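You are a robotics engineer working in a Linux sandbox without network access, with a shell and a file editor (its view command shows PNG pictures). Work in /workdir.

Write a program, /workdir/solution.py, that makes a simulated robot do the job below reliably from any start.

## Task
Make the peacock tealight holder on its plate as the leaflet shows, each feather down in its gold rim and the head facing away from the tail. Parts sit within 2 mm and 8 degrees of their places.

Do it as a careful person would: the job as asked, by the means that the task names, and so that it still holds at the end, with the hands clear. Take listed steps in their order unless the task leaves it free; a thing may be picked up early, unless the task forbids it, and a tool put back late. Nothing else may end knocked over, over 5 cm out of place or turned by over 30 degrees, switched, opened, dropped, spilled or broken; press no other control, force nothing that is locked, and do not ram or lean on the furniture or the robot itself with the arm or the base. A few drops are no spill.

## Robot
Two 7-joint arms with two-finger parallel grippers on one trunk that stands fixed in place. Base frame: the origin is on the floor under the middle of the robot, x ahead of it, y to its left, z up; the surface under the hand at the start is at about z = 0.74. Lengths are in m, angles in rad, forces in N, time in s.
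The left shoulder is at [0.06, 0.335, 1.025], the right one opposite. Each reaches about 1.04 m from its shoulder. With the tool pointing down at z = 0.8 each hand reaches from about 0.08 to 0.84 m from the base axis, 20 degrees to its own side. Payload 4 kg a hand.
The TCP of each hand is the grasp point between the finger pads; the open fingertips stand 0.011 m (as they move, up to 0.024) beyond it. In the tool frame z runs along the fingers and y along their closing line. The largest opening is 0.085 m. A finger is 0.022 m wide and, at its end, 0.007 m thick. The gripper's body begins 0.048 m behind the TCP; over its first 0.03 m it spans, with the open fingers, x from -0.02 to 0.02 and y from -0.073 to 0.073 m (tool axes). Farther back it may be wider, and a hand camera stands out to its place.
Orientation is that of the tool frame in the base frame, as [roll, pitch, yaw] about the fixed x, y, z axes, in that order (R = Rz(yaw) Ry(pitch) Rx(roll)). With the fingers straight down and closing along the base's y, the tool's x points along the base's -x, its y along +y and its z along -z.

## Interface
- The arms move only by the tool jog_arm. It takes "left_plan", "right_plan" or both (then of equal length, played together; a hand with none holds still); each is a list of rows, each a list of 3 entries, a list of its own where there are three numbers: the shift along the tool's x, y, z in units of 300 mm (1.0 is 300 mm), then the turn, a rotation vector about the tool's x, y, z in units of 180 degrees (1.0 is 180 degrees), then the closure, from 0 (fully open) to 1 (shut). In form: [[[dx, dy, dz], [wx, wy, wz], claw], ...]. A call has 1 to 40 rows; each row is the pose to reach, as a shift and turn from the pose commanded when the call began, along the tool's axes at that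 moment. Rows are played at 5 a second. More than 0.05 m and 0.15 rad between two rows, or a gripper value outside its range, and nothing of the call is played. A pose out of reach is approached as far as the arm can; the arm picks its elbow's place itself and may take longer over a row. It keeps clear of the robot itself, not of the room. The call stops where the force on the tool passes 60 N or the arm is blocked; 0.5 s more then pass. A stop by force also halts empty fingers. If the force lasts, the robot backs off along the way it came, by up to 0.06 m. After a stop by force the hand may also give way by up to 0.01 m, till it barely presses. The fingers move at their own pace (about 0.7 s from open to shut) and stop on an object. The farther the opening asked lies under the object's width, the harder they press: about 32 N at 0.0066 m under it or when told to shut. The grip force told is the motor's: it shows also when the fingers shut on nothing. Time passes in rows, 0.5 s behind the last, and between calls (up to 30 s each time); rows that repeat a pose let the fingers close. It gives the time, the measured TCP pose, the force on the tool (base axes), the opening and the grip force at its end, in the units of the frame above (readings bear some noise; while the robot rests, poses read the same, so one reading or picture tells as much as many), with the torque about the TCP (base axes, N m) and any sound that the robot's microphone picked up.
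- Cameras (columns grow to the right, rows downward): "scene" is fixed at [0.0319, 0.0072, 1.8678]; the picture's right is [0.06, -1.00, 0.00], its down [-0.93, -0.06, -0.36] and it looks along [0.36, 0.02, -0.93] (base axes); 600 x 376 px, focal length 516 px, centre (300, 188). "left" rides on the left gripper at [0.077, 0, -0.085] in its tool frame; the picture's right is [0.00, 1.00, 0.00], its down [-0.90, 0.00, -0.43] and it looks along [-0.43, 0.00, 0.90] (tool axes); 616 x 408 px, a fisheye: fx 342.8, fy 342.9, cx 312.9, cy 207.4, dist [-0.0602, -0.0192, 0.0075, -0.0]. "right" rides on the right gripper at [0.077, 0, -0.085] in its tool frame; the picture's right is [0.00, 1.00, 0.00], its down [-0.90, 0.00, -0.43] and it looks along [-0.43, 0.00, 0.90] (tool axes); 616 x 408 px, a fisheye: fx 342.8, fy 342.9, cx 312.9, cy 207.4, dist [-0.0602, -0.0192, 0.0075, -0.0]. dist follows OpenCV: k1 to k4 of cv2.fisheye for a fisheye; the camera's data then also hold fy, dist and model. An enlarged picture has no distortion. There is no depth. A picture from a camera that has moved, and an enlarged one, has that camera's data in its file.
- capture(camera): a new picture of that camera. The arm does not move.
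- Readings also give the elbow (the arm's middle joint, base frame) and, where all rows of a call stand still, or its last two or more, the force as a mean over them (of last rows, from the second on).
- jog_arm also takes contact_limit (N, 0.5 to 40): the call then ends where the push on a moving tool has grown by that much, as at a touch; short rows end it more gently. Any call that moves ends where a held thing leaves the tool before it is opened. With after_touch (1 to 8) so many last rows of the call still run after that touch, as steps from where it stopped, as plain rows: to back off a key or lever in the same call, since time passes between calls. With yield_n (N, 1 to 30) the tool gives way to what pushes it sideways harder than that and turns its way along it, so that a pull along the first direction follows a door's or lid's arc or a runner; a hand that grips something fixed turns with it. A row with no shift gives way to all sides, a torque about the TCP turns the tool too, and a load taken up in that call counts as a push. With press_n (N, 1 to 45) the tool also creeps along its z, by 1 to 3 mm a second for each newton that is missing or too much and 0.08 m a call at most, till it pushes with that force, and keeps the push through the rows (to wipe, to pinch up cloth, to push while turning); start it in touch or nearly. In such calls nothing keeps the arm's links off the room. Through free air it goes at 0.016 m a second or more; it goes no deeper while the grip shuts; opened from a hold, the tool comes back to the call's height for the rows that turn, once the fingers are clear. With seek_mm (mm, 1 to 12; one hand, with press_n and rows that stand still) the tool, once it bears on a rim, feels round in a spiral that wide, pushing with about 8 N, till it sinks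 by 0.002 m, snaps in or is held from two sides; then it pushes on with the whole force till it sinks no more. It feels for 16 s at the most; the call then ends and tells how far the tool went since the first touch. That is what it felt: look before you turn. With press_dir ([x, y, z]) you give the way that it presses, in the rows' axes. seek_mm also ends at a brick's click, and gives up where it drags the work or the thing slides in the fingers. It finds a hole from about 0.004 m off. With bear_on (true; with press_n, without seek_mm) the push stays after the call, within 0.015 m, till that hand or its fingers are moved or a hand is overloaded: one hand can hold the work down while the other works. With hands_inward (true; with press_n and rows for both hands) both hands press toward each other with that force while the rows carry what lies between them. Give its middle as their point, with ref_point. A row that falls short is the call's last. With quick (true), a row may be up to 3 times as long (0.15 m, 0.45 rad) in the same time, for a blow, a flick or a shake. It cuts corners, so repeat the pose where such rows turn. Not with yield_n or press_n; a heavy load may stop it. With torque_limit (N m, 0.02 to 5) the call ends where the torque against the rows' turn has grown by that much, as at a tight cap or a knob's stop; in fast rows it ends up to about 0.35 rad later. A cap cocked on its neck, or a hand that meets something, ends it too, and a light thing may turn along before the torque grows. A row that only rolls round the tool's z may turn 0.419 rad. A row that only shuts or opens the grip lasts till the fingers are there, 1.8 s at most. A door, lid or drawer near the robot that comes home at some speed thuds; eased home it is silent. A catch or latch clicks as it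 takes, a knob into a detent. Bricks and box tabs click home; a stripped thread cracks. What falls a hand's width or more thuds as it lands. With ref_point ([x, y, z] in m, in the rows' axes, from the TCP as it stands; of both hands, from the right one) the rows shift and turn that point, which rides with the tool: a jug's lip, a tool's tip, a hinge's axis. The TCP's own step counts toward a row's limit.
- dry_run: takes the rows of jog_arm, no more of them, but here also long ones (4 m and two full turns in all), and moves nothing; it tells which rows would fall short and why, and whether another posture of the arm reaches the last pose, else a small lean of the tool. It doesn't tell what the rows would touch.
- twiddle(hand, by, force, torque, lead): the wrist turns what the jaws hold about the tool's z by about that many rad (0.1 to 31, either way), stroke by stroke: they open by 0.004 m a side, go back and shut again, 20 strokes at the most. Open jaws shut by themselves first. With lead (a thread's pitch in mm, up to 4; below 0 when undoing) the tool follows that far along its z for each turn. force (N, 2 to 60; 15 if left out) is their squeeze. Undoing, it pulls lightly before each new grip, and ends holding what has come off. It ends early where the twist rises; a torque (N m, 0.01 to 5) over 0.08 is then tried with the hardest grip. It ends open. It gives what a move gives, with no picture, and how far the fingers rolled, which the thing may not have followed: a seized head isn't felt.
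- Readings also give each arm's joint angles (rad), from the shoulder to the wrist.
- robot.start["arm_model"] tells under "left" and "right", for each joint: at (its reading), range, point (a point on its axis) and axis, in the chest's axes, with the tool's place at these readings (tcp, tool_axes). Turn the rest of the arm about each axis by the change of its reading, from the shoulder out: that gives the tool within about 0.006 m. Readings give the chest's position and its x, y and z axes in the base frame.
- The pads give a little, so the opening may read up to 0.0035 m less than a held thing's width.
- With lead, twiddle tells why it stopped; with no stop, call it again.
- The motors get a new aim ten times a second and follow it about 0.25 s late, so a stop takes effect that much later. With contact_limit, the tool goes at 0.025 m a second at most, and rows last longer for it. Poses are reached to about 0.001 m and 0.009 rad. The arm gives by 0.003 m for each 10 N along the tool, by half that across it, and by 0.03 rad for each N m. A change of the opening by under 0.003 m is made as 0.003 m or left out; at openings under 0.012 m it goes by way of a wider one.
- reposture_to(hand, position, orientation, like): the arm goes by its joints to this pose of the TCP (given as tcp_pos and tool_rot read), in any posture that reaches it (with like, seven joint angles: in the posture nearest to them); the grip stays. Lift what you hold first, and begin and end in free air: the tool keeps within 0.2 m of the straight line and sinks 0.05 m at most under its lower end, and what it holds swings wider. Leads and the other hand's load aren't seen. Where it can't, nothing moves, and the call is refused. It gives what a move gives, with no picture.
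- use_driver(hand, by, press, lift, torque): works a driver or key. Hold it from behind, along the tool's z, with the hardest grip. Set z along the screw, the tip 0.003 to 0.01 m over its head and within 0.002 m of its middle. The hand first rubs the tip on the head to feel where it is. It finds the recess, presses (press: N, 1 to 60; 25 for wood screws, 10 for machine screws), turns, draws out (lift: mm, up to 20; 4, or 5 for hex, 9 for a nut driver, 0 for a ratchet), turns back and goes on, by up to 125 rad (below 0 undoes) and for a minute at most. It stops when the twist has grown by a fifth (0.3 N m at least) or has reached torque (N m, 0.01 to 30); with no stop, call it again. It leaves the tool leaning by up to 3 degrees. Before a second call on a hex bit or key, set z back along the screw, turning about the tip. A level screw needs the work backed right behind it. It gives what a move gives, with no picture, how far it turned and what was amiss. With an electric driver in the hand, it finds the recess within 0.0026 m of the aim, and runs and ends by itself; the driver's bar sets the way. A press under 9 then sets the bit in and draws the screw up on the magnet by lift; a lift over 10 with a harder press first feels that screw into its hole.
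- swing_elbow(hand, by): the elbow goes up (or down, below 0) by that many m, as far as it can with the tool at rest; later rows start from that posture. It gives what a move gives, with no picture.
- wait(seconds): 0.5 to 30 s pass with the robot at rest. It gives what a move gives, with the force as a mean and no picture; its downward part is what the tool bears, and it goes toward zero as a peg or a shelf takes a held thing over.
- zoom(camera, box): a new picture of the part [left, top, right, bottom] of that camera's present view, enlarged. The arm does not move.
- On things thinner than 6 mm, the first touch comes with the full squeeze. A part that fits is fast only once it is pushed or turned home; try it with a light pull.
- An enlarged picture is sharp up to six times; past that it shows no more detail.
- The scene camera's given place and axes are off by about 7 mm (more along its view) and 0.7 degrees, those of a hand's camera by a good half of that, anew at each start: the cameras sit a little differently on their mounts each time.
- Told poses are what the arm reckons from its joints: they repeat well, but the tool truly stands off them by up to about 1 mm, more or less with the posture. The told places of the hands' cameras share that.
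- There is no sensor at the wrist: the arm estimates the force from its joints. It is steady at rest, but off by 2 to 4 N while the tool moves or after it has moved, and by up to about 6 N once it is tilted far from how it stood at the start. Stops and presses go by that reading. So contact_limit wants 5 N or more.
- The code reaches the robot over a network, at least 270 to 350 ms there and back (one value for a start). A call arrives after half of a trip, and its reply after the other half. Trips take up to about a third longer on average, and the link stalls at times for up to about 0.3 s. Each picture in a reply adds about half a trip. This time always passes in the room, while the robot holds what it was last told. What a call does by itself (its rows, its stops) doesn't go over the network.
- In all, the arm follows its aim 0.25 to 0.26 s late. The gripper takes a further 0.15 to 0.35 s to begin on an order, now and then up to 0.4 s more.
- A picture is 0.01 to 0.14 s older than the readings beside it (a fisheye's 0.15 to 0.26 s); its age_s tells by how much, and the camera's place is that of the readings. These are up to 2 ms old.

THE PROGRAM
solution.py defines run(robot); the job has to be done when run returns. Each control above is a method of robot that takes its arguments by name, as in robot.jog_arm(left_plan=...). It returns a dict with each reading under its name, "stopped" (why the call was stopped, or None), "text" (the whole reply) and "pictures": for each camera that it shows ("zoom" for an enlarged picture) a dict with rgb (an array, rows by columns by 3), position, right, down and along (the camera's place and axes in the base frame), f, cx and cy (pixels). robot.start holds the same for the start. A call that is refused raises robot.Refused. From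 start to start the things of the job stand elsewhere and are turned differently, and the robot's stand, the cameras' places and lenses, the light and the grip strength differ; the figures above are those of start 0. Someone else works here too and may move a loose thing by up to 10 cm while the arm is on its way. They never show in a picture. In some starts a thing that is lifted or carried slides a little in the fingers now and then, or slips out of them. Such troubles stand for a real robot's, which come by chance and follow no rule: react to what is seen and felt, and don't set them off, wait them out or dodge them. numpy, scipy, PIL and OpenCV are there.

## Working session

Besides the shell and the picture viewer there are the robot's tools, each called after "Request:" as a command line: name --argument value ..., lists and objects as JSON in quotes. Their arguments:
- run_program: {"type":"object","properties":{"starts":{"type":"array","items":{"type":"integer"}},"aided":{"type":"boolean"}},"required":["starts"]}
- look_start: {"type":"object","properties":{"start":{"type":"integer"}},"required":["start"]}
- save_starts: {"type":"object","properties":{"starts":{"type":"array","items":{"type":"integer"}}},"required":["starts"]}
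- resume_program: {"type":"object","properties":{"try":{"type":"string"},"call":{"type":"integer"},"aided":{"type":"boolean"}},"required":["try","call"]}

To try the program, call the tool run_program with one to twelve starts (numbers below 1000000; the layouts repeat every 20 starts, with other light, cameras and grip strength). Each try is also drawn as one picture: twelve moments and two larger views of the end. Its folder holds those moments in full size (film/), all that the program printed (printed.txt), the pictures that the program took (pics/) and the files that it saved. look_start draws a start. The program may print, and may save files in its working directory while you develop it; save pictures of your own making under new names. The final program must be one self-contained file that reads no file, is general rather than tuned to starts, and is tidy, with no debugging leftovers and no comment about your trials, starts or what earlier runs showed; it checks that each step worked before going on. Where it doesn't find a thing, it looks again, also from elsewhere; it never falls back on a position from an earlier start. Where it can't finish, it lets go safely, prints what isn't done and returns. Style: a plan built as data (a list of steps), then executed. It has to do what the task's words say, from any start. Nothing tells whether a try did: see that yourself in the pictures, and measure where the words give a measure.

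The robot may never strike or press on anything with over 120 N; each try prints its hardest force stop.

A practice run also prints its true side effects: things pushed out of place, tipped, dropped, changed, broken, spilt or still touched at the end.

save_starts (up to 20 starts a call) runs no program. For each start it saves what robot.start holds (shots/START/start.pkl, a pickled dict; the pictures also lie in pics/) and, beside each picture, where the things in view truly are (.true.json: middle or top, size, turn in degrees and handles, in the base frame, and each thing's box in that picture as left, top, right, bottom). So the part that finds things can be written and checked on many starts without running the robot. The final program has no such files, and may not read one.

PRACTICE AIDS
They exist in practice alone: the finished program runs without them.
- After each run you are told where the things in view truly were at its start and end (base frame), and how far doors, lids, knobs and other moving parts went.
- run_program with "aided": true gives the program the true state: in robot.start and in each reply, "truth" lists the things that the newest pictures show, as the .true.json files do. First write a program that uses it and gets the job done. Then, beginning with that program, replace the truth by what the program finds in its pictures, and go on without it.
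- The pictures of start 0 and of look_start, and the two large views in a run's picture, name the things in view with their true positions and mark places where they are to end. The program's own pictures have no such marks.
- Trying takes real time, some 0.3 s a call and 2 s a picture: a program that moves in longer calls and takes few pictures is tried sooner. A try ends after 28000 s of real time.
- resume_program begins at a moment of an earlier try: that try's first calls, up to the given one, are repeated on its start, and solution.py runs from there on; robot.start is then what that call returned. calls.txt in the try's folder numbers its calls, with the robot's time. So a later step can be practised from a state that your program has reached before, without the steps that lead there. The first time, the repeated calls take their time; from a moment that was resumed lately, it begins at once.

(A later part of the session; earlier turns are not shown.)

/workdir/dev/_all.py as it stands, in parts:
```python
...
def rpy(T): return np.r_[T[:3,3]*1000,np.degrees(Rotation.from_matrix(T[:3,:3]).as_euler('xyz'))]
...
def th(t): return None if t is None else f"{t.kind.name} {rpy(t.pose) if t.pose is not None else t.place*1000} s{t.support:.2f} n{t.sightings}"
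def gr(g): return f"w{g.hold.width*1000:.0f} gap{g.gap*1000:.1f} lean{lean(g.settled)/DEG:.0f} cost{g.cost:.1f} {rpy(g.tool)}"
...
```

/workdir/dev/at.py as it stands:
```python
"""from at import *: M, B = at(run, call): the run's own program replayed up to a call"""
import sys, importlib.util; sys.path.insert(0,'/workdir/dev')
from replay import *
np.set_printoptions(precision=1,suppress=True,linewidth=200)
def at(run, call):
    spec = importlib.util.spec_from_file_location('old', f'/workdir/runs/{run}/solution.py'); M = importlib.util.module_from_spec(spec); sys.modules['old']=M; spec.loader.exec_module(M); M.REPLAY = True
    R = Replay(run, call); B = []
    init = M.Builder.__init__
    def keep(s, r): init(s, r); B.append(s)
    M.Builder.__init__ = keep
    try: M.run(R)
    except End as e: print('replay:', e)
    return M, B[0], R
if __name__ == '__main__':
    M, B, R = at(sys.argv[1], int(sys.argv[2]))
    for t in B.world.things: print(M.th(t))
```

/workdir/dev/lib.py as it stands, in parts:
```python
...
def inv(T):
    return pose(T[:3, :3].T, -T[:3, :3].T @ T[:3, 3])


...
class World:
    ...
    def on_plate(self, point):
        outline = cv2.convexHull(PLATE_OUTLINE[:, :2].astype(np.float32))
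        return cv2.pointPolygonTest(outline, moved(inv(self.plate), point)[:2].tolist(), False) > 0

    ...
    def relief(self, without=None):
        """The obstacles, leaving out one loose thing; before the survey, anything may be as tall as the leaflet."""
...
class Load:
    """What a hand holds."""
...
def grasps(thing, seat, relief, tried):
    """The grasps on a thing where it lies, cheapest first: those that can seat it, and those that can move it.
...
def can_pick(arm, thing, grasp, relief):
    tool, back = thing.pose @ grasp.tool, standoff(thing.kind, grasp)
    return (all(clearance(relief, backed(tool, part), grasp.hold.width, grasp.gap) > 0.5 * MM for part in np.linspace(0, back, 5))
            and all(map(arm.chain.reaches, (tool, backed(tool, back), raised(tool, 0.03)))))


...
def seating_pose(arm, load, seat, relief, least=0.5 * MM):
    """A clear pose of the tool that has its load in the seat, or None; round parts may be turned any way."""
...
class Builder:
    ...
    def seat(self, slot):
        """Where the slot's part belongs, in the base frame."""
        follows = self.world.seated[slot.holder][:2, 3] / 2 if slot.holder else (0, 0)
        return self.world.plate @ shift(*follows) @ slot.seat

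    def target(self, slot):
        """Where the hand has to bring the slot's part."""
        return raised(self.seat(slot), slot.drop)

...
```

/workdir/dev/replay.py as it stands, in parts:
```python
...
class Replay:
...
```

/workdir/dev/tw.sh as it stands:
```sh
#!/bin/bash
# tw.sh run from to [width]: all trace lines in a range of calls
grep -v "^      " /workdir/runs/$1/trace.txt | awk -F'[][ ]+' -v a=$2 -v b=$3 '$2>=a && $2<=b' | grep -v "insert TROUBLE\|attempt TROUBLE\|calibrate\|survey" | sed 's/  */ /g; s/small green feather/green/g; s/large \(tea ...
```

Request:
run_program --starts '[144,152,153,154,155,157]' --aided true

```text
start 144: the program ran to its end; ended at 1340 s after 705 calls; force stops 0; side effects: none; picture: runs/032_start144/film.png
truly, at the start (base frame, m): peacock plate middle [0.463, -0.075, 0.772], turned -90.0 degrees; purple silk bangle middle [0.293, -0.157, 0.754], turned -177.0 degrees; gold silk bangle middle [0.296, -0.061, 0.756], turned -180.0 degrees; purple silk bangle middle [0.438, -0.471, 0.745], turned 114.0 degrees; candle cup middle [0.434, -0.286, 0.761], turned 87.0 degrees; tealight middle [0.525, -0.284, 0.759], turned -126.0 degrees; peacock head middle [0.537, -0.441, 0.78], turned -135.0 degrees; large teal feather middle [0.668, 0.169, 0.746], turned 137.0 degrees; large blue feather middle [0.544, 0.165, 0.757], turned 12.0 degrees; large teal feather middle [0.355, 0.289, 0.749], turned 168.0 degrees; large blue feather middle [0.454, 0.08, 0.757], turned 16.0 degrees; large teal feather middle [0.483, 0.288, 0.75], turned -43.0 degrees; large blue feather middle [0.404, 0.267, 0.757], turned 169.0 degrees; large teal feather middle [0.31, 0.082, 0.757], turned 3.0 degrees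; small green feather middle [0.285, 0.196, 0.746], turned 53.0 degrees; small green feather middle [0.332, 0.166, 0.757], turned 19.0 degrees
truly, at the end (base frame, m): peacock plate middle [0.463, -0.075, 0.772], turned -90.0 degrees; purple silk bangle middle [0.446, -0.075, 0.768], turned -174.0 degrees; gold silk bangle middle [0.444, -0.075, 0.778], turned 179.0 degrees; purple silk bangle middle [0.445, -0.075, 0.788], turned 109.0 degrees; candle cup middle [0.446, -0.074, 0.794], turned 87.0 degrees; tealight middle [0.446, -0.075, 0.806], turned -126.0 degrees; peacock head middle [0.379, -0.074, 0.803], turned -90.0 degrees; large teal feather middle [0.53, -0.124, 0.769], turned -32.0 degrees; large blue feather middle [0.543, -0.075, 0.769], turned -2.0 degrees; large teal feather middle [0.445, 0.024, 0.769], turned 90.0 degrees; large blue feather middle [0.494, -0.16, 0.769], turned -58.0 degrees; large teal feather middle [0.53, -0.026, 0.769], turned 32.0 degrees; large blue feather middle [0.494, 0.011, 0.769], turned 60.0 degrees; large teal feather middle [0.445, -0.173, 0.769], turned -90.0 degrees; small green feather middle [0.46, -0.014, 0.769], turned 77.0 degrees; small green feather middle [0.495, -0.113, 0.769], turned -38.0 degrees
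large teal feather in outer rim 3: the large teal feather has moved in the fingers
The peacock tealight holder is finished.
calls 705 sim 1340 cpu 87 real 920

start 152: the program ran to its end; ended at 1259 s after 672 calls; force stops 0; side effects: none; picture: runs/032_start152/film.png
truly, at the start (base frame, m): peacock plate middle [0.413, -0.175, 0.772], turned -90.0 degrees; purple silk bangle middle [0.326, -0.351, 0.756], turned -1.0 degrees; gold silk bangle middle [0.26, -0.508, 0.754], turned 167.0 degrees; purple silk bangle middle [0.366, -0.571, 0.745], turned 147.0 degrees; candle cup middle [0.553, -0.519, 0.758], turned 160.0 degrees; tealight middle [0.551, -0.45, 0.755], turned 9.0 degrees; peacock head middle [0.402, -0.465, 0.791], turned 98.0 degrees; large teal feather middle [0.453, 0.055, 0.757], turned -98.0 degrees; large blue feather middle [0.585, 0.077, 0.746], turned 11.0 degrees; large teal feather middle [0.291, 0.105, 0.757], turned -80.0 degrees; large blue feather middle [0.257, 0.003, 0.757], turned -60.0 degrees; large teal feather middle [0.311, 0.222, 0.746], turned 162.0 degrees; large blue feather middle [0.371, 0.222, 0.746], turned 14.0 degrees; large teal feather middle [0.251, -0.114, 0.757], turned 41.0 degrees; small green feather middle [0.534, 0.125, 0.757], turned -28.0 degrees; small green feather middle [0.231, 0.111, 0.746], turned -76.0 degrees
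truly, at the end (base frame, m): peacock plate middle [0.413, -0.175, 0.772], turned -90.0 degrees; purple silk bangle middle [0.394, -0.176, 0.768], turned -2.0 degrees; gold silk bangle middle [0.396, -0.176, 0.778], turned -162.0 degrees; purple silk bangle middle [0.395, -0.175, 0.788], turned 150.0 degrees; candle cup middle [0.395, -0.175, 0.794], turned 163.0 degrees; tealight middle [0.395, -0.175, 0.806], turned 13.0 degrees; peacock head middle [0.329, -0.175, 0.803], turned -89.0 degrees; large teal feather middle [0.48, -0.224, 0.769], turned -29.0 degrees; large blue feather middle [0.494, -0.175, 0.769], turned -1.0 degrees; large teal feather middle [0.48, -0.126, 0.769], turned 31.0 degrees; large blue feather middle [0.444, -0.26, 0.769], turned -61.0 degrees; large teal feather middle [0.395, -0.077, 0.769], turned 89.0 degrees; large blue feather middle [0.444, -0.09, 0.769], turned 60.0 degrees; large teal feather middle [0.395, -0.273, 0.769], turned -91.0 degrees; small green feather middle [0.457, -0.175, 0.769], turned 0.0 degrees; small green feather middle [0.41, -0.114, 0.769], turned 76.0 degrees
purple bangle number 3 on the post: the purple bangle has moved in the fingers
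The peacock tealight holder is finished.
calls 672 sim 1259 cpu 84 real 899

start 153: the program ran to its end; ended at 1151 s after 613 calls; force stops 0; side effects: none; picture: runs/032_start153/film.png
truly, at the start (base frame, m): peacock plate middle [0.463, -0.075, 0.772], turned -90.0 degrees; purple silk bangle middle [0.291, -0.199, 0.754], turned -72.0 degrees; gold silk bangle middle [0.318, -0.382, 0.756], turned 158.0 degrees; purple silk bangle middle [0.452, -0.417, 0.756], turned -49.0 degrees; candle cup middle [0.598, -0.432, 0.757], turned 85.0 degrees; tealight middle [0.573, -0.244, 0.759], turned -96.0 degrees; peacock head middle [0.544, -0.385, 0.791], turned 174.0 degrees; large teal feather middle [0.601, 0.175, 0.753], turned -178.0 degrees; large blue feather middle [0.54, 0.097, 0.757], turned -27.0 degrees; large teal feather middle [0.483, 0.288, 0.751], turned 79.0 degrees; large blue feather middle [0.456, 0.087, 0.757], turned -149.0 degrees; large teal feather middle [0.392, 0.323, 0.746], turned 163.0 degrees; large blue feather middle [0.533, 0.281, 0.753], turned -122.0 degrees; large teal feather middle [0.33, 0.096, 0.757], turned -103.0 degrees; small green feather middle [0.385, 0.155, 0.757], turned 48.0 degrees; small green feather middle [0.406, 0.101, 0.757], turned 23.0 degrees
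truly, at the end (base frame, m): peacock plate middle [0.463, -0.075, 0.772], turned -90.0 degrees; purple silk bangle middle [0.445, -0.076, 0.768], turned -71.0 degrees; gold silk bangle middle [0.444, -0.075, 0.778], turned 159.0 degrees; purple silk bangle middle [0.445, -0.074, 0.788], turned -31.0 degrees; candle cup middle [0.445, -0.075, 0.794], turned 119.0 degrees; tealight middle [0.445, -0.074, 0.806], turned -96.0 degrees; peacock head middle [0.379, -0.074, 0.803], turned -90.0 degrees; large teal feather middle [0.445, -0.173, 0.769], turned -91.0 degrees; large blue feather middle [0.494, -0.16, 0.769], turned -60.0 degrees; large teal feather middle [0.53, -0.026, 0.769], turned 30.0 degrees; large blue feather middle [0.543, -0.075, 0.769], turned 1.0 degrees; large teal feather middle [0.445, 0.023, 0.769], turned 91.0 degrees; large blue feather middle [0.494, 0.01, 0.769], turned 60.0 degrees; large teal feather middle [0.531, -0.124, 0.769], turned -31.0 degrees; small green feather middle [0.494, -0.037, 0.769], turned 39.0 degrees; small green feather middle [0.507, -0.075, 0.769], turned 0.0 degrees
The peacock tealight holder is finished.
calls 613 sim 1151 cpu 81 real 840

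start 154: the program ran to its end; ended at 1463 s after 736 calls; force stops 0; side effects: none; picture: runs/032_start154/film.png
truly, at the start (base frame, m): peacock plate middle [0.513, -0.125, 0.772], turned -90.0 degrees; purple silk bangle middle [0.336, -0.184, 0.753], turned 39.0 degrees; gold silk bangle middle [0.375, -0.402, 0.756], turned -125.0 degrees; purple silk bangle middle [0.597, -0.494, 0.751], turned -131.0 degrees; candle cup middle [0.519, -0.347, 0.761], turned -87.0 degrees; tealight middle [0.649, -0.379, 0.756], turned -34.0 degrees; peacock head middle [0.555, -0.423, 0.791], turned 5.0 degrees; large teal feather middle [0.594, 0.054, 0.757], turned -17.0 degrees; large blue feather middle [0.594, 0.115, 0.757], turned 12.0 degrees; large teal feather middle [0.508, 0.167, 0.757], turned 128.0 degrees; large blue feather middle [0.358, 0.194, 0.757], turned 84.0 degrees; large teal feather middle [0.428, 0.276, 0.746], turned -169.0 degrees; large blue feather middle [0.45, 0.148, 0.757], turned 105.0 degrees; large teal feather middle [0.356, -0.069, 0.757], turned -123.0 degrees; small green feather middle [0.659, 0.202, 0.746], turned -116.0 degrees; small green feather middle [0.483, 0.085, 0.757], turned 121.0 degrees
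truly, at the end (base frame, m): peacock plate middle [0.513, -0.125, 0.772], turned -90.0 degrees; purple silk bangle middle [0.494, -0.125, 0.768], turned 37.0 degrees; gold silk bangle middle [0.496, -0.124, 0.778], turned -122.0 degrees; purple silk bangle middle [0.495, -0.125, 0.788], turned -131.0 degrees; candle cup middle [0.495, -0.125, 0.794], turned -87.0 degrees; tealight middle [0.495, -0.125, 0.806], turned -31.0 degrees; peacock head middle [0.429, -0.125, 0.803], turned -90.0 degrees; large teal feather middle [0.495, -0.223, 0.769], turned -90.0 degrees; large blue feather middle [0.545, -0.21, 0.769], turned -60.0 degrees; large teal feather middle [0.58, -0.076, 0.769], turned 30.0 degrees; large blue feather middle [0.544, -0.04, 0.769], turned 60.0 degrees; large teal feather middle [0.496, -0.027, 0.769], turned 90.0 degrees; large blue feather middle [0.593, -0.124, 0.769], turned 0.0 degrees; large teal feather middle [0.58, -0.174, 0.769], turned -30.0 degrees; small green feather middle [0.51, -0.064, 0.769], turned 76.0 degrees; small green feather middle [0.544, -0.164, 0.769], turned -38.0 degrees
large teal feather in outer rim 7: the large teal feather slipped out of the fingers
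large blue feather in outer rim 2: the large blue feather has moved in the fingers
The peacock tealight holder is finished.
calls 736 sim 1462 cpu 92 real 974

start 155: the program ran to its end; ended at 1208 s after 657 calls; force stops 0; side effects: none; picture: runs/032_start155/film.png
truly, at the start (base frame, m): peacock plate middle [0.413, -0.175, 0.772], turned -90.0 degrees; purple silk bangle middle [0.234, -0.353, 0.752], turned 43.0 degrees; gold silk bangle middle [0.26, -0.45, 0.756], turned -16.0 degrees; purple silk bangle middle [0.389, -0.497, 0.756], turned -24.0 degrees; candle cup middle [0.55, -0.508, 0.759], turned 82.0 degrees; tealight middle [0.496, -0.336, 0.759], turned 0.0 degrees; peacock head middle [0.488, -0.501, 0.791], turned -173.0 degrees; large teal feather middle [0.582, 0.084, 0.746], turned 147.0 degrees; large blue feather middle [0.527, 0.027, 0.757], turned -154.0 degrees; large teal feather middle [0.435, 0.212, 0.746], turned 67.0 degrees; large blue feather middle [0.304, 0.012, 0.757], turned 42.0 degrees; large teal feather middle [0.492, 0.215, 0.746], turned 79.0 degrees; large blue feather middle [0.315, 0.185, 0.746], turned 153.0 degrees; large teal feather middle [0.418, 0.02, 0.757], turned -135.0 degrees; small green feather middle [0.265, 0.136, 0.757], turned -62.0 degrees; small green feather middle [0.258, 0.068, 0.757], turned -98.0 degrees
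truly, at the end (base frame, m): peacock plate middle [0.413, -0.175, 0.772], turned -90.0 degrees; purple silk bangle middle [0.394, -0.175, 0.768], turned 163.0 degrees; gold silk bangle middle [0.394, -0.175, 0.778], turned -17.0 degrees; purple silk bangle middle [0.395, -0.175, 0.788], turned -22.0 degrees; candle cup middle [0.395, -0.175, 0.794], turned 79.0 degrees; tealight middle [0.396, -0.175, 0.806], turned 0.0 degrees; peacock head middle [0.329, -0.175, 0.803], turned -92.0 degrees; large teal feather middle [0.48, -0.224, 0.769], turned -30.0 degrees; large blue feather middle [0.445, -0.26, 0.769], turned -61.0 degrees; large teal feather middle [0.394, -0.077, 0.769], turned 90.0 degrees; large blue feather middle [0.493, -0.175, 0.769], turned 0.0 degrees; large teal feather middle [0.48, -0.126, 0.769], turned 30.0 degrees; large blue feather middle [0.444, -0.09, 0.769], turned 60.0 degrees; large teal feather middle [0.395, -0.273, 0.769], turned -89.0 degrees; small green feather middle [0.41, -0.114, 0.769], turned 75.0 degrees; small green feather middle [0.457, -0.175, 0.769], turned -1.0 degrees
gold bangle number 2 on the post: the gold bangle slipped out of the fingers
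The peacock tealight holder is finished.
calls 657 sim 1208 cpu 90 real 870

start 157: the program ran to its end; ended at 1194 s after 633 calls; force stops 0; side effects: none; picture: runs/032_start157/film.png
truly, at the start (base frame, m): peacock plate middle [0.463, -0.125, 0.772], turned -90.0 degrees; purple silk bangle middle [0.306, -0.33, 0.756], turned -7.0 degrees; gold silk bangle middle [0.325, -0.449, 0.756], turned -87.0 degrees; purple silk bangle middle [0.445, -0.415, 0.756], turned -90.0 degrees; candle cup middle [0.424, -0.34, 0.761], turned -34.0 degrees; tealight middle [0.545, -0.315, 0.759], turned -90.0 degrees; peacock head middle [0.496, -0.498, 0.78], turned 75.0 degrees; large teal feather middle [0.635, 0.128, 0.746], turned -42.0 degrees; large blue feather middle [0.578, 0.096, 0.757], turned 89.0 degrees; large teal feather middle [0.43, 0.192, 0.757], turned 172.0 degrees; large blue feather middle [0.552, 0.227, 0.755], turned 90.0 degrees; large teal feather middle [0.427, 0.269, 0.746], turned 0.0 degrees; large blue feather middle [0.33, 0.22, 0.757], turned -34.0 degrees; large teal feather middle [0.59, 0.196, 0.757], turned 86.0 degrees; small green feather middle [0.453, 0.031, 0.757], turned -80.0 degrees; small green feather middle [0.329, 0.023, 0.757], turned -174.0 degrees
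truly, at the end (base frame, m): peacock plate middle [0.463, -0.125, 0.772], turned -90.0 degrees; purple silk bangle middle [0.306, -0.33, 0.756], turned -7.0 degrees; gold silk bangle middle [0.325, -0.449, 0.756], turned -87.0 degrees; purple silk bangle middle [0.445, -0.415, 0.756], turned -90.0 degrees; candle cup middle [0.424, -0.34, 0.761], turned -34.0 degrees; tealight middle [0.545, -0.315, 0.759], turned -90.0 degrees; peacock head middle [0.496, -0.498, 0.78], turned 75.0 degrees; large teal feather middle [0.445, -0.223, 0.769], turned -90.0 degrees; large blue feather middle [0.578, 0.096, 0.757], turned 89.0 degrees; large teal feather middle [0.53, -0.174, 0.769], turned -30.0 degrees; large blue feather middle [0.551, 0.228, 0.755], turned 88.0 degrees; large teal feather middle [0.427, 0.269, 0.746], turned 0.0 degrees; large blue feather middle [0.33, 0.22, 0.757], turned -34.0 degrees; large teal feather middle [0.493, 0.071, 0.757], turned 92.0 degrees; small green feather middle [0.494, -0.163, 0.769], turned -38.0 degrees; small green feather middle [0.494, -0.086, 0.769], turned 38.0 degrees
small green feather in inner rim 1: the small green feather is no longer where it was
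small green feather in inner rim 5: the side with the gem could not be told
Not done: large teal feather in outer rim 5; large teal feather in outer rim 7; large blue feather in outer rim 2; large blue feather in outer rim 4; large blue feather in outer rim 6; purple bangle number 1 on the post; gold bangle number 2 on the post; purple bangle number 3 on the post; candle cup in the post; tealight in the cup; peacock head in its socket
calls 633 sim 1194 cpu 75 real 796
```

```bash
cd /workdir/dev; grep -n "====" ../runs/032_start157/trace.txt | cut -c1-100 | tail -22; ./tw.sh 032_start157 330 480 210
```

```text
103:[ 214    481] attempt ==== small green feather in inner rim 4 True 
109:[ 230    514] attempt ==== small green feather in inner rim 5 False 
114:[ 253    566] attempt ==== small green feather in inner rim 5 False 
127:[ 280    613] attempt ==== small green feather in inner rim 5 True 
142:[ 309    656] attempt ==== large teal feather in outer rim 1 True 
159:[ 339    710] attempt ==== large teal feather in outer rim 3 True 
165:[ 362    747] attempt ==== large teal feather in outer rim 5 False 
170:[ 380    775] attempt ==== large teal feather in outer rim 5 False 
175:[ 398    803] attempt ==== large teal feather in outer rim 5 False 
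180:[ 416    832] attempt ==== large teal feather in outer rim 5 False 
185:[ 434    861] attempt ==== large teal feather in outer rim 5 False 
190:[ 452    890] attempt ==== large teal feather in outer rim 5 False 
195:[ 470    918] attempt ==== large teal feather in outer rim 5 False 
200:[ 488    947] attempt ==== large teal feather in outer rim 5 False 
205:[ 506    976] attempt ==== large teal feather in outer rim 5 False 
210:[ 524   1006] attempt ==== large teal feather in outer rim 5 False 
215:[ 542   1037] attempt ==== large teal feather in outer rim 5 False 
220:[ 560   1067] attempt ==== large teal feather in outer rim 5 False 
225:[ 578   1097] attempt ==== large teal feather in outer rim 5 False 
230:[ 596   1128] attempt ==== large teal feather in outer rim 5 False 
235:[ 614   1158] attempt ==== large teal feather in outer rim 5 False 
240:[ 632   1189] attempt ==== large teal feather in outer rim 5 False 
[ 331 697] ml s1.00 d[ 0. -0.1] yaw-0.1 mid [-6.1 -0.2 22.5] TRUE large teal f [-7.9 -0.9 21.5] yaw-0 tilt0 
[ 331 697] tp True s0.96/55 d[-0. -0.2 -0. 0. 0. -0. ] 
[ 331 697] line_up True off [-0. 0.3 6.3 -0. 0.1 0.2] aim-tcp [ 0.3 -0. 0.2] 
[ 332 700] insert True off [ 0.1 0.3 -0.1 -0. 0. 0.2] force [-0.2 1.4 1. ] 
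[ 339 710] tp True s1.00/413 d[-0.6 -0.4 -0.6 -0. 0. 0. ] 
[ 339 710] inspect teal in outer rim 3: True [-0.4 0.4 -0.1 0.1 -0.3 0.2] 1.00 0.95 0.95 0.95 0.98 0.98 TRUE large teal f [ 7.2 -0.9 6.2] yaw-180 tilt0 
[ 339 710] attempt ==== teal in outer rim 3 True 
[ 344 716] ex left teal [588.6 200.5 751.1 -13.8 -1.1 -94.9] s0.63 n1 mid [589.5 194.8 756.9] TRUE large teal f [590. 196. 757.] yaw86 tilt0 
[ 349 722] ex left blue [552.1 226.5 745.6 0.2 -40.2 -90.5] s1.00 n1 mid [552. 226. 753.8] TRUE large blue f [551. 227. 755.] yaw89 tilt40 
[ 349 722] choose_grasp left w24 gap3.5 lean0 cost-2.2 [ 0. 0. 25.4 180. 0. 0. ] tool [594.7 200.5 775.8 166.2 -1.1 -94.9] 
[ 356 736] pick opening 23.0 F 35.5 load [ -0. 0. 25.8 180. 0. 0. ] 
[ 362 747] lay_down teal [494.4 75.1 753. 0.1 0.2 -92.1] s0.80 n2 
[ 362 747] attempt ==== teal in outer rim 5 False 
[ 368 753] ex left teal [496.1 75.5 750.8 0. -0. -92.5] s0.93 n1 mid [495.8 69.8 756.9] TRUE large teal f [496. 72. 757.] yaw88 tilt0 
[ 368 753] choose_grasp left w24 gap3.5 lean0 cost-2.3 [ 0. 0. 26.4 180. 0. 0. ] tool [ 496.1 75.5 777.2 -180. -0. -92.5] 
[ 375 767] pick opening 22.1 F 36.4 load [ 0.3 0. 26.3 180. 0. 0. ] 
[ 380 775] lay_down teal [493.9 75.4 750.9 -0.2 0. -92.5] s0.80 n2 
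[ 380 775] attempt ==== teal in outer rim 5 False 
[ 386 781] ex left teal [494.4 74.8 750.8 0. -0. -92. ] s0.93 n1 mid [494.2 69.1 756.5] TRUE large teal f [494. 71. 757.] yaw88 tilt0 
[ 386 781] choose_grasp left w24 gap3.5 lean0 cost-2.3 [ 0. 0. 26.4 180. 0. 0. ] tool [ 494.4 74.8 777.2 -180. -0. -92. ] 
[ 393 795] pick opening 22.1 F 35.6 load [ 0.2 0. 26.6 180. 0. 0. ] 
[ 398 803] lay_down teal [493.8 75.5 750.8 0.1 0.1 -92. ] s0.80 n2 
[ 398 803] attempt ==== teal in outer rim 5 False 
[ 404 809] ex left teal [493.9 75.2 750.8 0. -0. -91.6] s0.95 n1 mid [493.8 69.5 756.4] TRUE large teal f [493. 71. 757.] yaw88 tilt0 
[ 404 809] choose_grasp left w24 gap3.5 lean10 cost-1.1 [ -4. 0. 28.1 180. -10. 0. ] tool [ 494. 79.2 778.9 -180. -10. -91.6] 
[ 411 823] pick opening 22.1 F 36.4 load [ -3.9 0. 28.3 180. -10. 0. ] 
[ 416 832] lay_down teal [493.7 75.4 750.8 -0.1 -0.1 -91.7] s0.80 n2 
[ 416 832] attempt ==== teal in outer rim 5 False 
[ 422 838] ex left teal [494.2 75.7 750.8 0. -0. -91.7] s0.92 n1 mid [494. 70.1 757.2] TRUE large teal f [494. 72. 757.] yaw88 tilt0 
[ 422 838] choose_grasp left w24 gap3.5 lean10 cost-1.1 [ -4. 0. 28.1 180. -10. 0. ] tool [ 494.3 79.7 778.9 -180. -10. -91.7] 
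[ 429 852] pick opening 22.1 F 35.9 load [ -4.3 0. 28.3 180. -10. 0. ] 
[ 434 861] lay_down teal [494.1 75.5 751. -0.1 0.1 -91.7] s0.80 n2 
[ 434 861] attempt ==== teal in outer rim 5 False 
[ 440 868] ex left teal [494.1 75.8 750.8 -0. -0. -90.9] s0.96 n1 mid [494. 70.1 755.9] TRUE large teal f [494. 72. 757.] yaw89 tilt0 
[ 440 868] choose_grasp left w24 gap3.5 lean10 cost-1.1 [ 4. 0. 28.1 180. 10. 0. ] tool [494.1 71.8 778.9 180. 10. -90.9] 
[ 447 882] pick opening 22.1 F 36.2 load [ 3.7 0. 28. 180. 10. 0. ] 
[ 452 890] lay_down teal [493.6 75.5 750.5 -0.1 -0.1 -90.7] s0.80 n2 
[ 452 890] attempt ==== teal in outer rim 5 False 
[ 458 896] ex left teal [493.9 75. 750.8 0. -0. -90.6] s0.91 n1 mid [493.8 69.3 756.9] TRUE large teal f [493. 71. 757.] yaw89 tilt0 
[ 458 896] choose_grasp left w24 gap3.5 lean10 cost-1.1 [ 4. 0. 28.1 180. 10. 0. ] tool [ 493.8 71. 778.9 -180. 10. -90.6] 
[ 465 910] pick opening 22.1 F 34.9 load [ 3.9 0. 27.7 180. 10. 0. ] 
[ 470 918] lay_down teal [493.7 75.4 751. 0.1 -0.1 -90.3] s0.80 n2 
[ 470 918] attempt ==== teal in outer rim 5 False 
[ 476 924] ex left teal [493.5 74.8 750.8 0. -0. -90. ] s0.92 n1 mid [493.5 69.1 757.3] TRUE large teal f [493. 71. 757.] yaw90 tilt0 
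[ 476 924] choose_grasp left w24 gap3.5 lean20 cost0.3 [ 5. 0. 28.1 180. 20. 0. ] tool [ 493.5 69.8 778.9 -180. 20. -90. ] 
```

```bash
cd /workdir/dev; cat > w3.py <<'EOF'
from at import *
M,B,R=at('032_start157',369)
for t in B.world.things: print(M.th(t), t.distance, 'onplate', B.world.on_plate(t.place))
slot=next(s for s in M.PLAN if s not in B.world.seated); print(slot, M.rpy(B.seat(slot)))
thing=[t for t in B.world.things if t.kind is M.TEAL and t.pose is not None][-1]
rel=B.world.relief(without=thing); seat=B.target(slot)
s,m=M.grasps(thing,seat,rel,[])
print(len(s),len(m))
for g in s[:6]:
    print(M.gr(g),[ (M.can_pick(a,thing,g,rel), M.seating_pose(a,M.Load(thing.kind,g,M.inv(g.settled)),seat,rel) is not None) for a in B.arms])
EOF
time python w3.py; sed -n 1,30p ../runs/032_start157/trace.txt | cut -c1-200
```

```text
small green feather in inner rim 1: the small green feather is no longer where it was
small green feather in inner rim 5: the side with the gem could not be told
calls 369 sim 757 cpu 43 real 43
replay: end
large teal feather [429.7 266.5 746.8] s0.80 n10 0.24223877325673257 onplate False
large blue feather [575.9  96.2 757.8] s0.80 n15 0.2131710070123749 onplate False
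large blue feather [333.5 221.4 757.8] s0.80 n13 0.19842315021011805 onplate False
candle cup [ 421.9 -338.4  758. ] s0.80 n6 0.42912452770249937 onplate False
tealight [ 550.4 -314.   758. ] s0.80 n6 0.4481371257672386 onplate False
wooden stand [ 538.3 -397.4  758. ] s0.80 n2 0.625932714308935 onplate False
purple bangle [ 446.2 -413.8  757.8] s0.80 n6 0.22588122801422242 onplate False
purple bangle [ 305.9 -329.5  757.8] s0.80 n7 0.3005349361419118 onplate False
tealight [564.2 -91.8 758. ] s0.80 n1 0.5596112141617544 onplate True
gold bangle [ 326.8 -447.2  757.8] s0.80 n5 0.24598830120203644 onplate False
wooden stand [ 546.2 -409.1  757.8] s0.80 n4 0.25084615192071313 onplate False
tealight [ 428.7 -341.2  758. ] s0.80 n1 0.4281888932271009 onplate False
peacock head [ 492.7 -495.7  739.8    0.    -0.   -15.1] s0.68 n1 0.0 onplate False
large blue feather [552.1 226.5 745.6   0.2 -40.2 -90.5] s1.00 n2 0.0 onplate False
large teal feather [496.1  75.5 750.8   0.   -0.  -92.5] s0.93 n1 0.0 onplate False
large teal feather in outer rim 5 [ 535.9  -74.4  762.8   -0.    -0.  -150. ]
0 312
[  21     65] survey plate [ 440. -128.  763.    0.    0.    4.] mat [ 440.  -121.9  751.    -0.     0.     1.2] leaflet [ 662.  -137.4  740.    -0.    -0.   -11.6] grey [array([172., 163., 139.]), ar
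      small green feather [443.8 136.8 758. ] s0.80 n6
      small green feather [445.9  33.  758. ] s0.80 n7
      small green feather [310.  127.5 758. ] s0.80 n6
      small green feather [320.   25.8 758. ] s0.80 n7
      small green feather [274.9 -30.8 747. ] s0.80 n6
      large teal feather [420.  269.2 747. ] s0.80 n5
      large teal feather [420.8 196.7 758. ] s0.80 n6
      large blue feather [540.2 231.3 758. ] s0.80 n5
      large blue feather [568.4 100.4 758. ] s0.80 n5
      large blue feather [323.2 223.1 758. ] s0.80 n5
      large teal feather [625.1 128.7 747. ] s0.80 n5
      large teal feather [580.6 200.7 758. ] s0.80 n4
      candle cup [ 421.9 -338.4  758. ] s0.80 n6
      tealight [ 550.4 -314.   758. ] s0.80 n6
      wooden stand [ 538.3 -397.4  758. ] s0.80 n2
      purple bangle [ 445.8 -418.4  758. ] s0.80 n5
      purple bangle [ 309.1 -332.8  758. ] s0.80 n5
      tealight [564.2 -91.8 758. ] s0.80 n1
      tealight [173.2 138.5 747. ] s0.80 n1
      large blue feather [594.1 118.6 747. ] s0.80 n1
      peacock head [ 497.6 -505.6  747. ] s0.80 n2
      gold bangle [ 328.7 -455.8  758. ] s0.80 n4
      wooden stand [ 549.5 -413.9  758. ] s0.80 n3
      tealight [ 428.7 -341.2  758. ] s0.80 n1
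      peacock head [ 499.  -545.1  747. ] s0.80 n2
      large teal feather [605.3 210.1 747. ] s0.80 n1 
[  28     96] calibrate [ 445.4 -124.2  764.2    0.     0.    -0.3] misfit 5.3 mount [ 3.5 -2.   8.7  6.1  3.3  3.4] 
[  37    152] calibrate [ 445.  -125.9  761.4    0.     0.    -0. ] misfit 4.2 mount [-2.5  5.8 -0.8 -3.9 -6.2  1.4] 
[  44    167] examine right peacock head [ 497.6 -505.6  747. ] s0.80 n2 -> peacock head [ 492.7 -495.7  739.8    0.    -0.   -15.1] s0.68 n1 mid [ 495.7 -496.5  779.7] TRUE peacock head [ 496. -498. 
real	0m44.918s
user	0m43.975s
sys	0m0.595s
```

```bash
cd /workdir/dev; cat > w4.py <<'EOF'
import glob,sys
from replay import *
np.set_printoptions(precision=0,suppress=True,linewidth=200)
for d in sorted(glob.glob('/workdir/runs/0[23]*_start*')):
    run=os.path.basename(d)
    if not os.path.exists(d+'/log.pkl'): continue
    L=Replay(run).log
    for i,(n,k,r) in enumerate(L):
        if isinstance(r,str) or 'left the tool' not in (r.get('stopped') or ''): continue
        side='left' if '(left' in r['stopped'] else 'right'
        p=np.array(r[side+'_tcp_pos'])
        if r.get(side+'_gripper_force',0)>1: tag='still'
        else: tag=''
        ts=r.get('truth') or []; ts=ts['things'] if isinstance(ts,dict) else ts
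        t=min([t for t in ts if 'plate' not in t['name']],key=lambda t:np.linalg.norm((t['centre']-p)[:2]),default=None)
        pl=[t for t in ts if 'plate' in t['name']]
        print(run,i,n[:4],p*1e3,'w%.0f'%(r[side+'_gripper_width']*1e3),tag,t and (t['name'][:14],np.array(t['centre'])*1e3,t['tilt']), 'dplate %.0f'%(1e3*np.linalg.norm((pl[0]['centre']-p)[:2])) if pl else '')
EOF
python w4.py
```

```text
023_start12 516 jog_ [ 376. -151.  845.] w2  ('purple silk ba', array([ 394., -175.,  768.]), 0) dplate 44
023_start12 527 jog_ [ 374. -154.  821.] w2  ('purple silk ba', array([ 394., -175.,  768.]), 0) dplate 44
023_start4 500 jog_ [289. -61. 797.] w55  ('gold silk bang', array([296., -60., 756.]), 21) dplate 174
023_start7 150 jog_ [331. 171. 800.] w1  ('large teal fea', array([332., 115., 757.]), 90) dplate 267
023_start7 522 jog_ [465. -27. 826.] w1  ('purple silk ba', array([497., -24., 802.]), 8) dplate 48
024_start9 68 jog_ [305. 392. 799.] w4  ('large teal fea', array([374., 326., 757.]), 0) dplate 399
026_start9 663 jog_ [ 618. -232.  794.] w29  ('tealight', array([ 617., -222.,  748.]), 0) dplate 300
026_start9 740 jog_ [ 609. -218.  794.] w29  ('tealight', array([ 614., -204.,  748.]), 0) dplate 284
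026_start9 760 jog_ [ 610. -212.  776.] w28  ('tealight', array([ 614., -201.,  750.]), 6) dplate 280
026_start9 779 jog_ [ 610. -208.  795.] w26  ('tealight', array([ 614., -199.,  748.]), 0) dplate 276
027_start133 442 jog_ [ 288. -199.  768.] w55 still ('purple silk ba', array([ 290., -200.,  754.]), 18) dplate 186
027_start133 443 jog_ [ 288. -199.  768.] w63  ('purple silk ba', array([ 290., -200.,  754.]), 18) dplate 186
028_start137 119 repo [484. -72. 836.] w6  ('small green fe', array([ 494., -164.,  769.]), 0) dplate 57
028_start139 506 jog_ [ 475. -497.  764.] w55 still ('purple silk ba', array([ 475., -494.,  751.]), 12) dplate 374
028_start139 507 jog_ [ 475. -496.  764.] w63  ('purple silk ba', array([ 475., -494.,  751.]), 12) dplate 373
028_start139 523 jog_ [ 474. -498.  763.] w54 still ('purple silk ba', array([ 474., -495.,  751.]), 12) dplate 375
028_start144 117 repo [512. -69. 820.] w6  ('small green fe', array([ 494., -113.,  769.]), 0) dplate 49
032_start152 544 jog_ [ 397. -372.  775.] w54 still ('purple silk ba', array([ 397., -371.,  756.]), 0) dplate 197
032_start154 361 repo [494. -25. 830.] w13  ('large teal fea', array([489., -29., 772.]), 168) dplate 102
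032_start155 475 jog_ [ 259. -450.  796.] w54  ('gold silk bang', array([ 260., -450.,  756.]), 0) dplate 315
```

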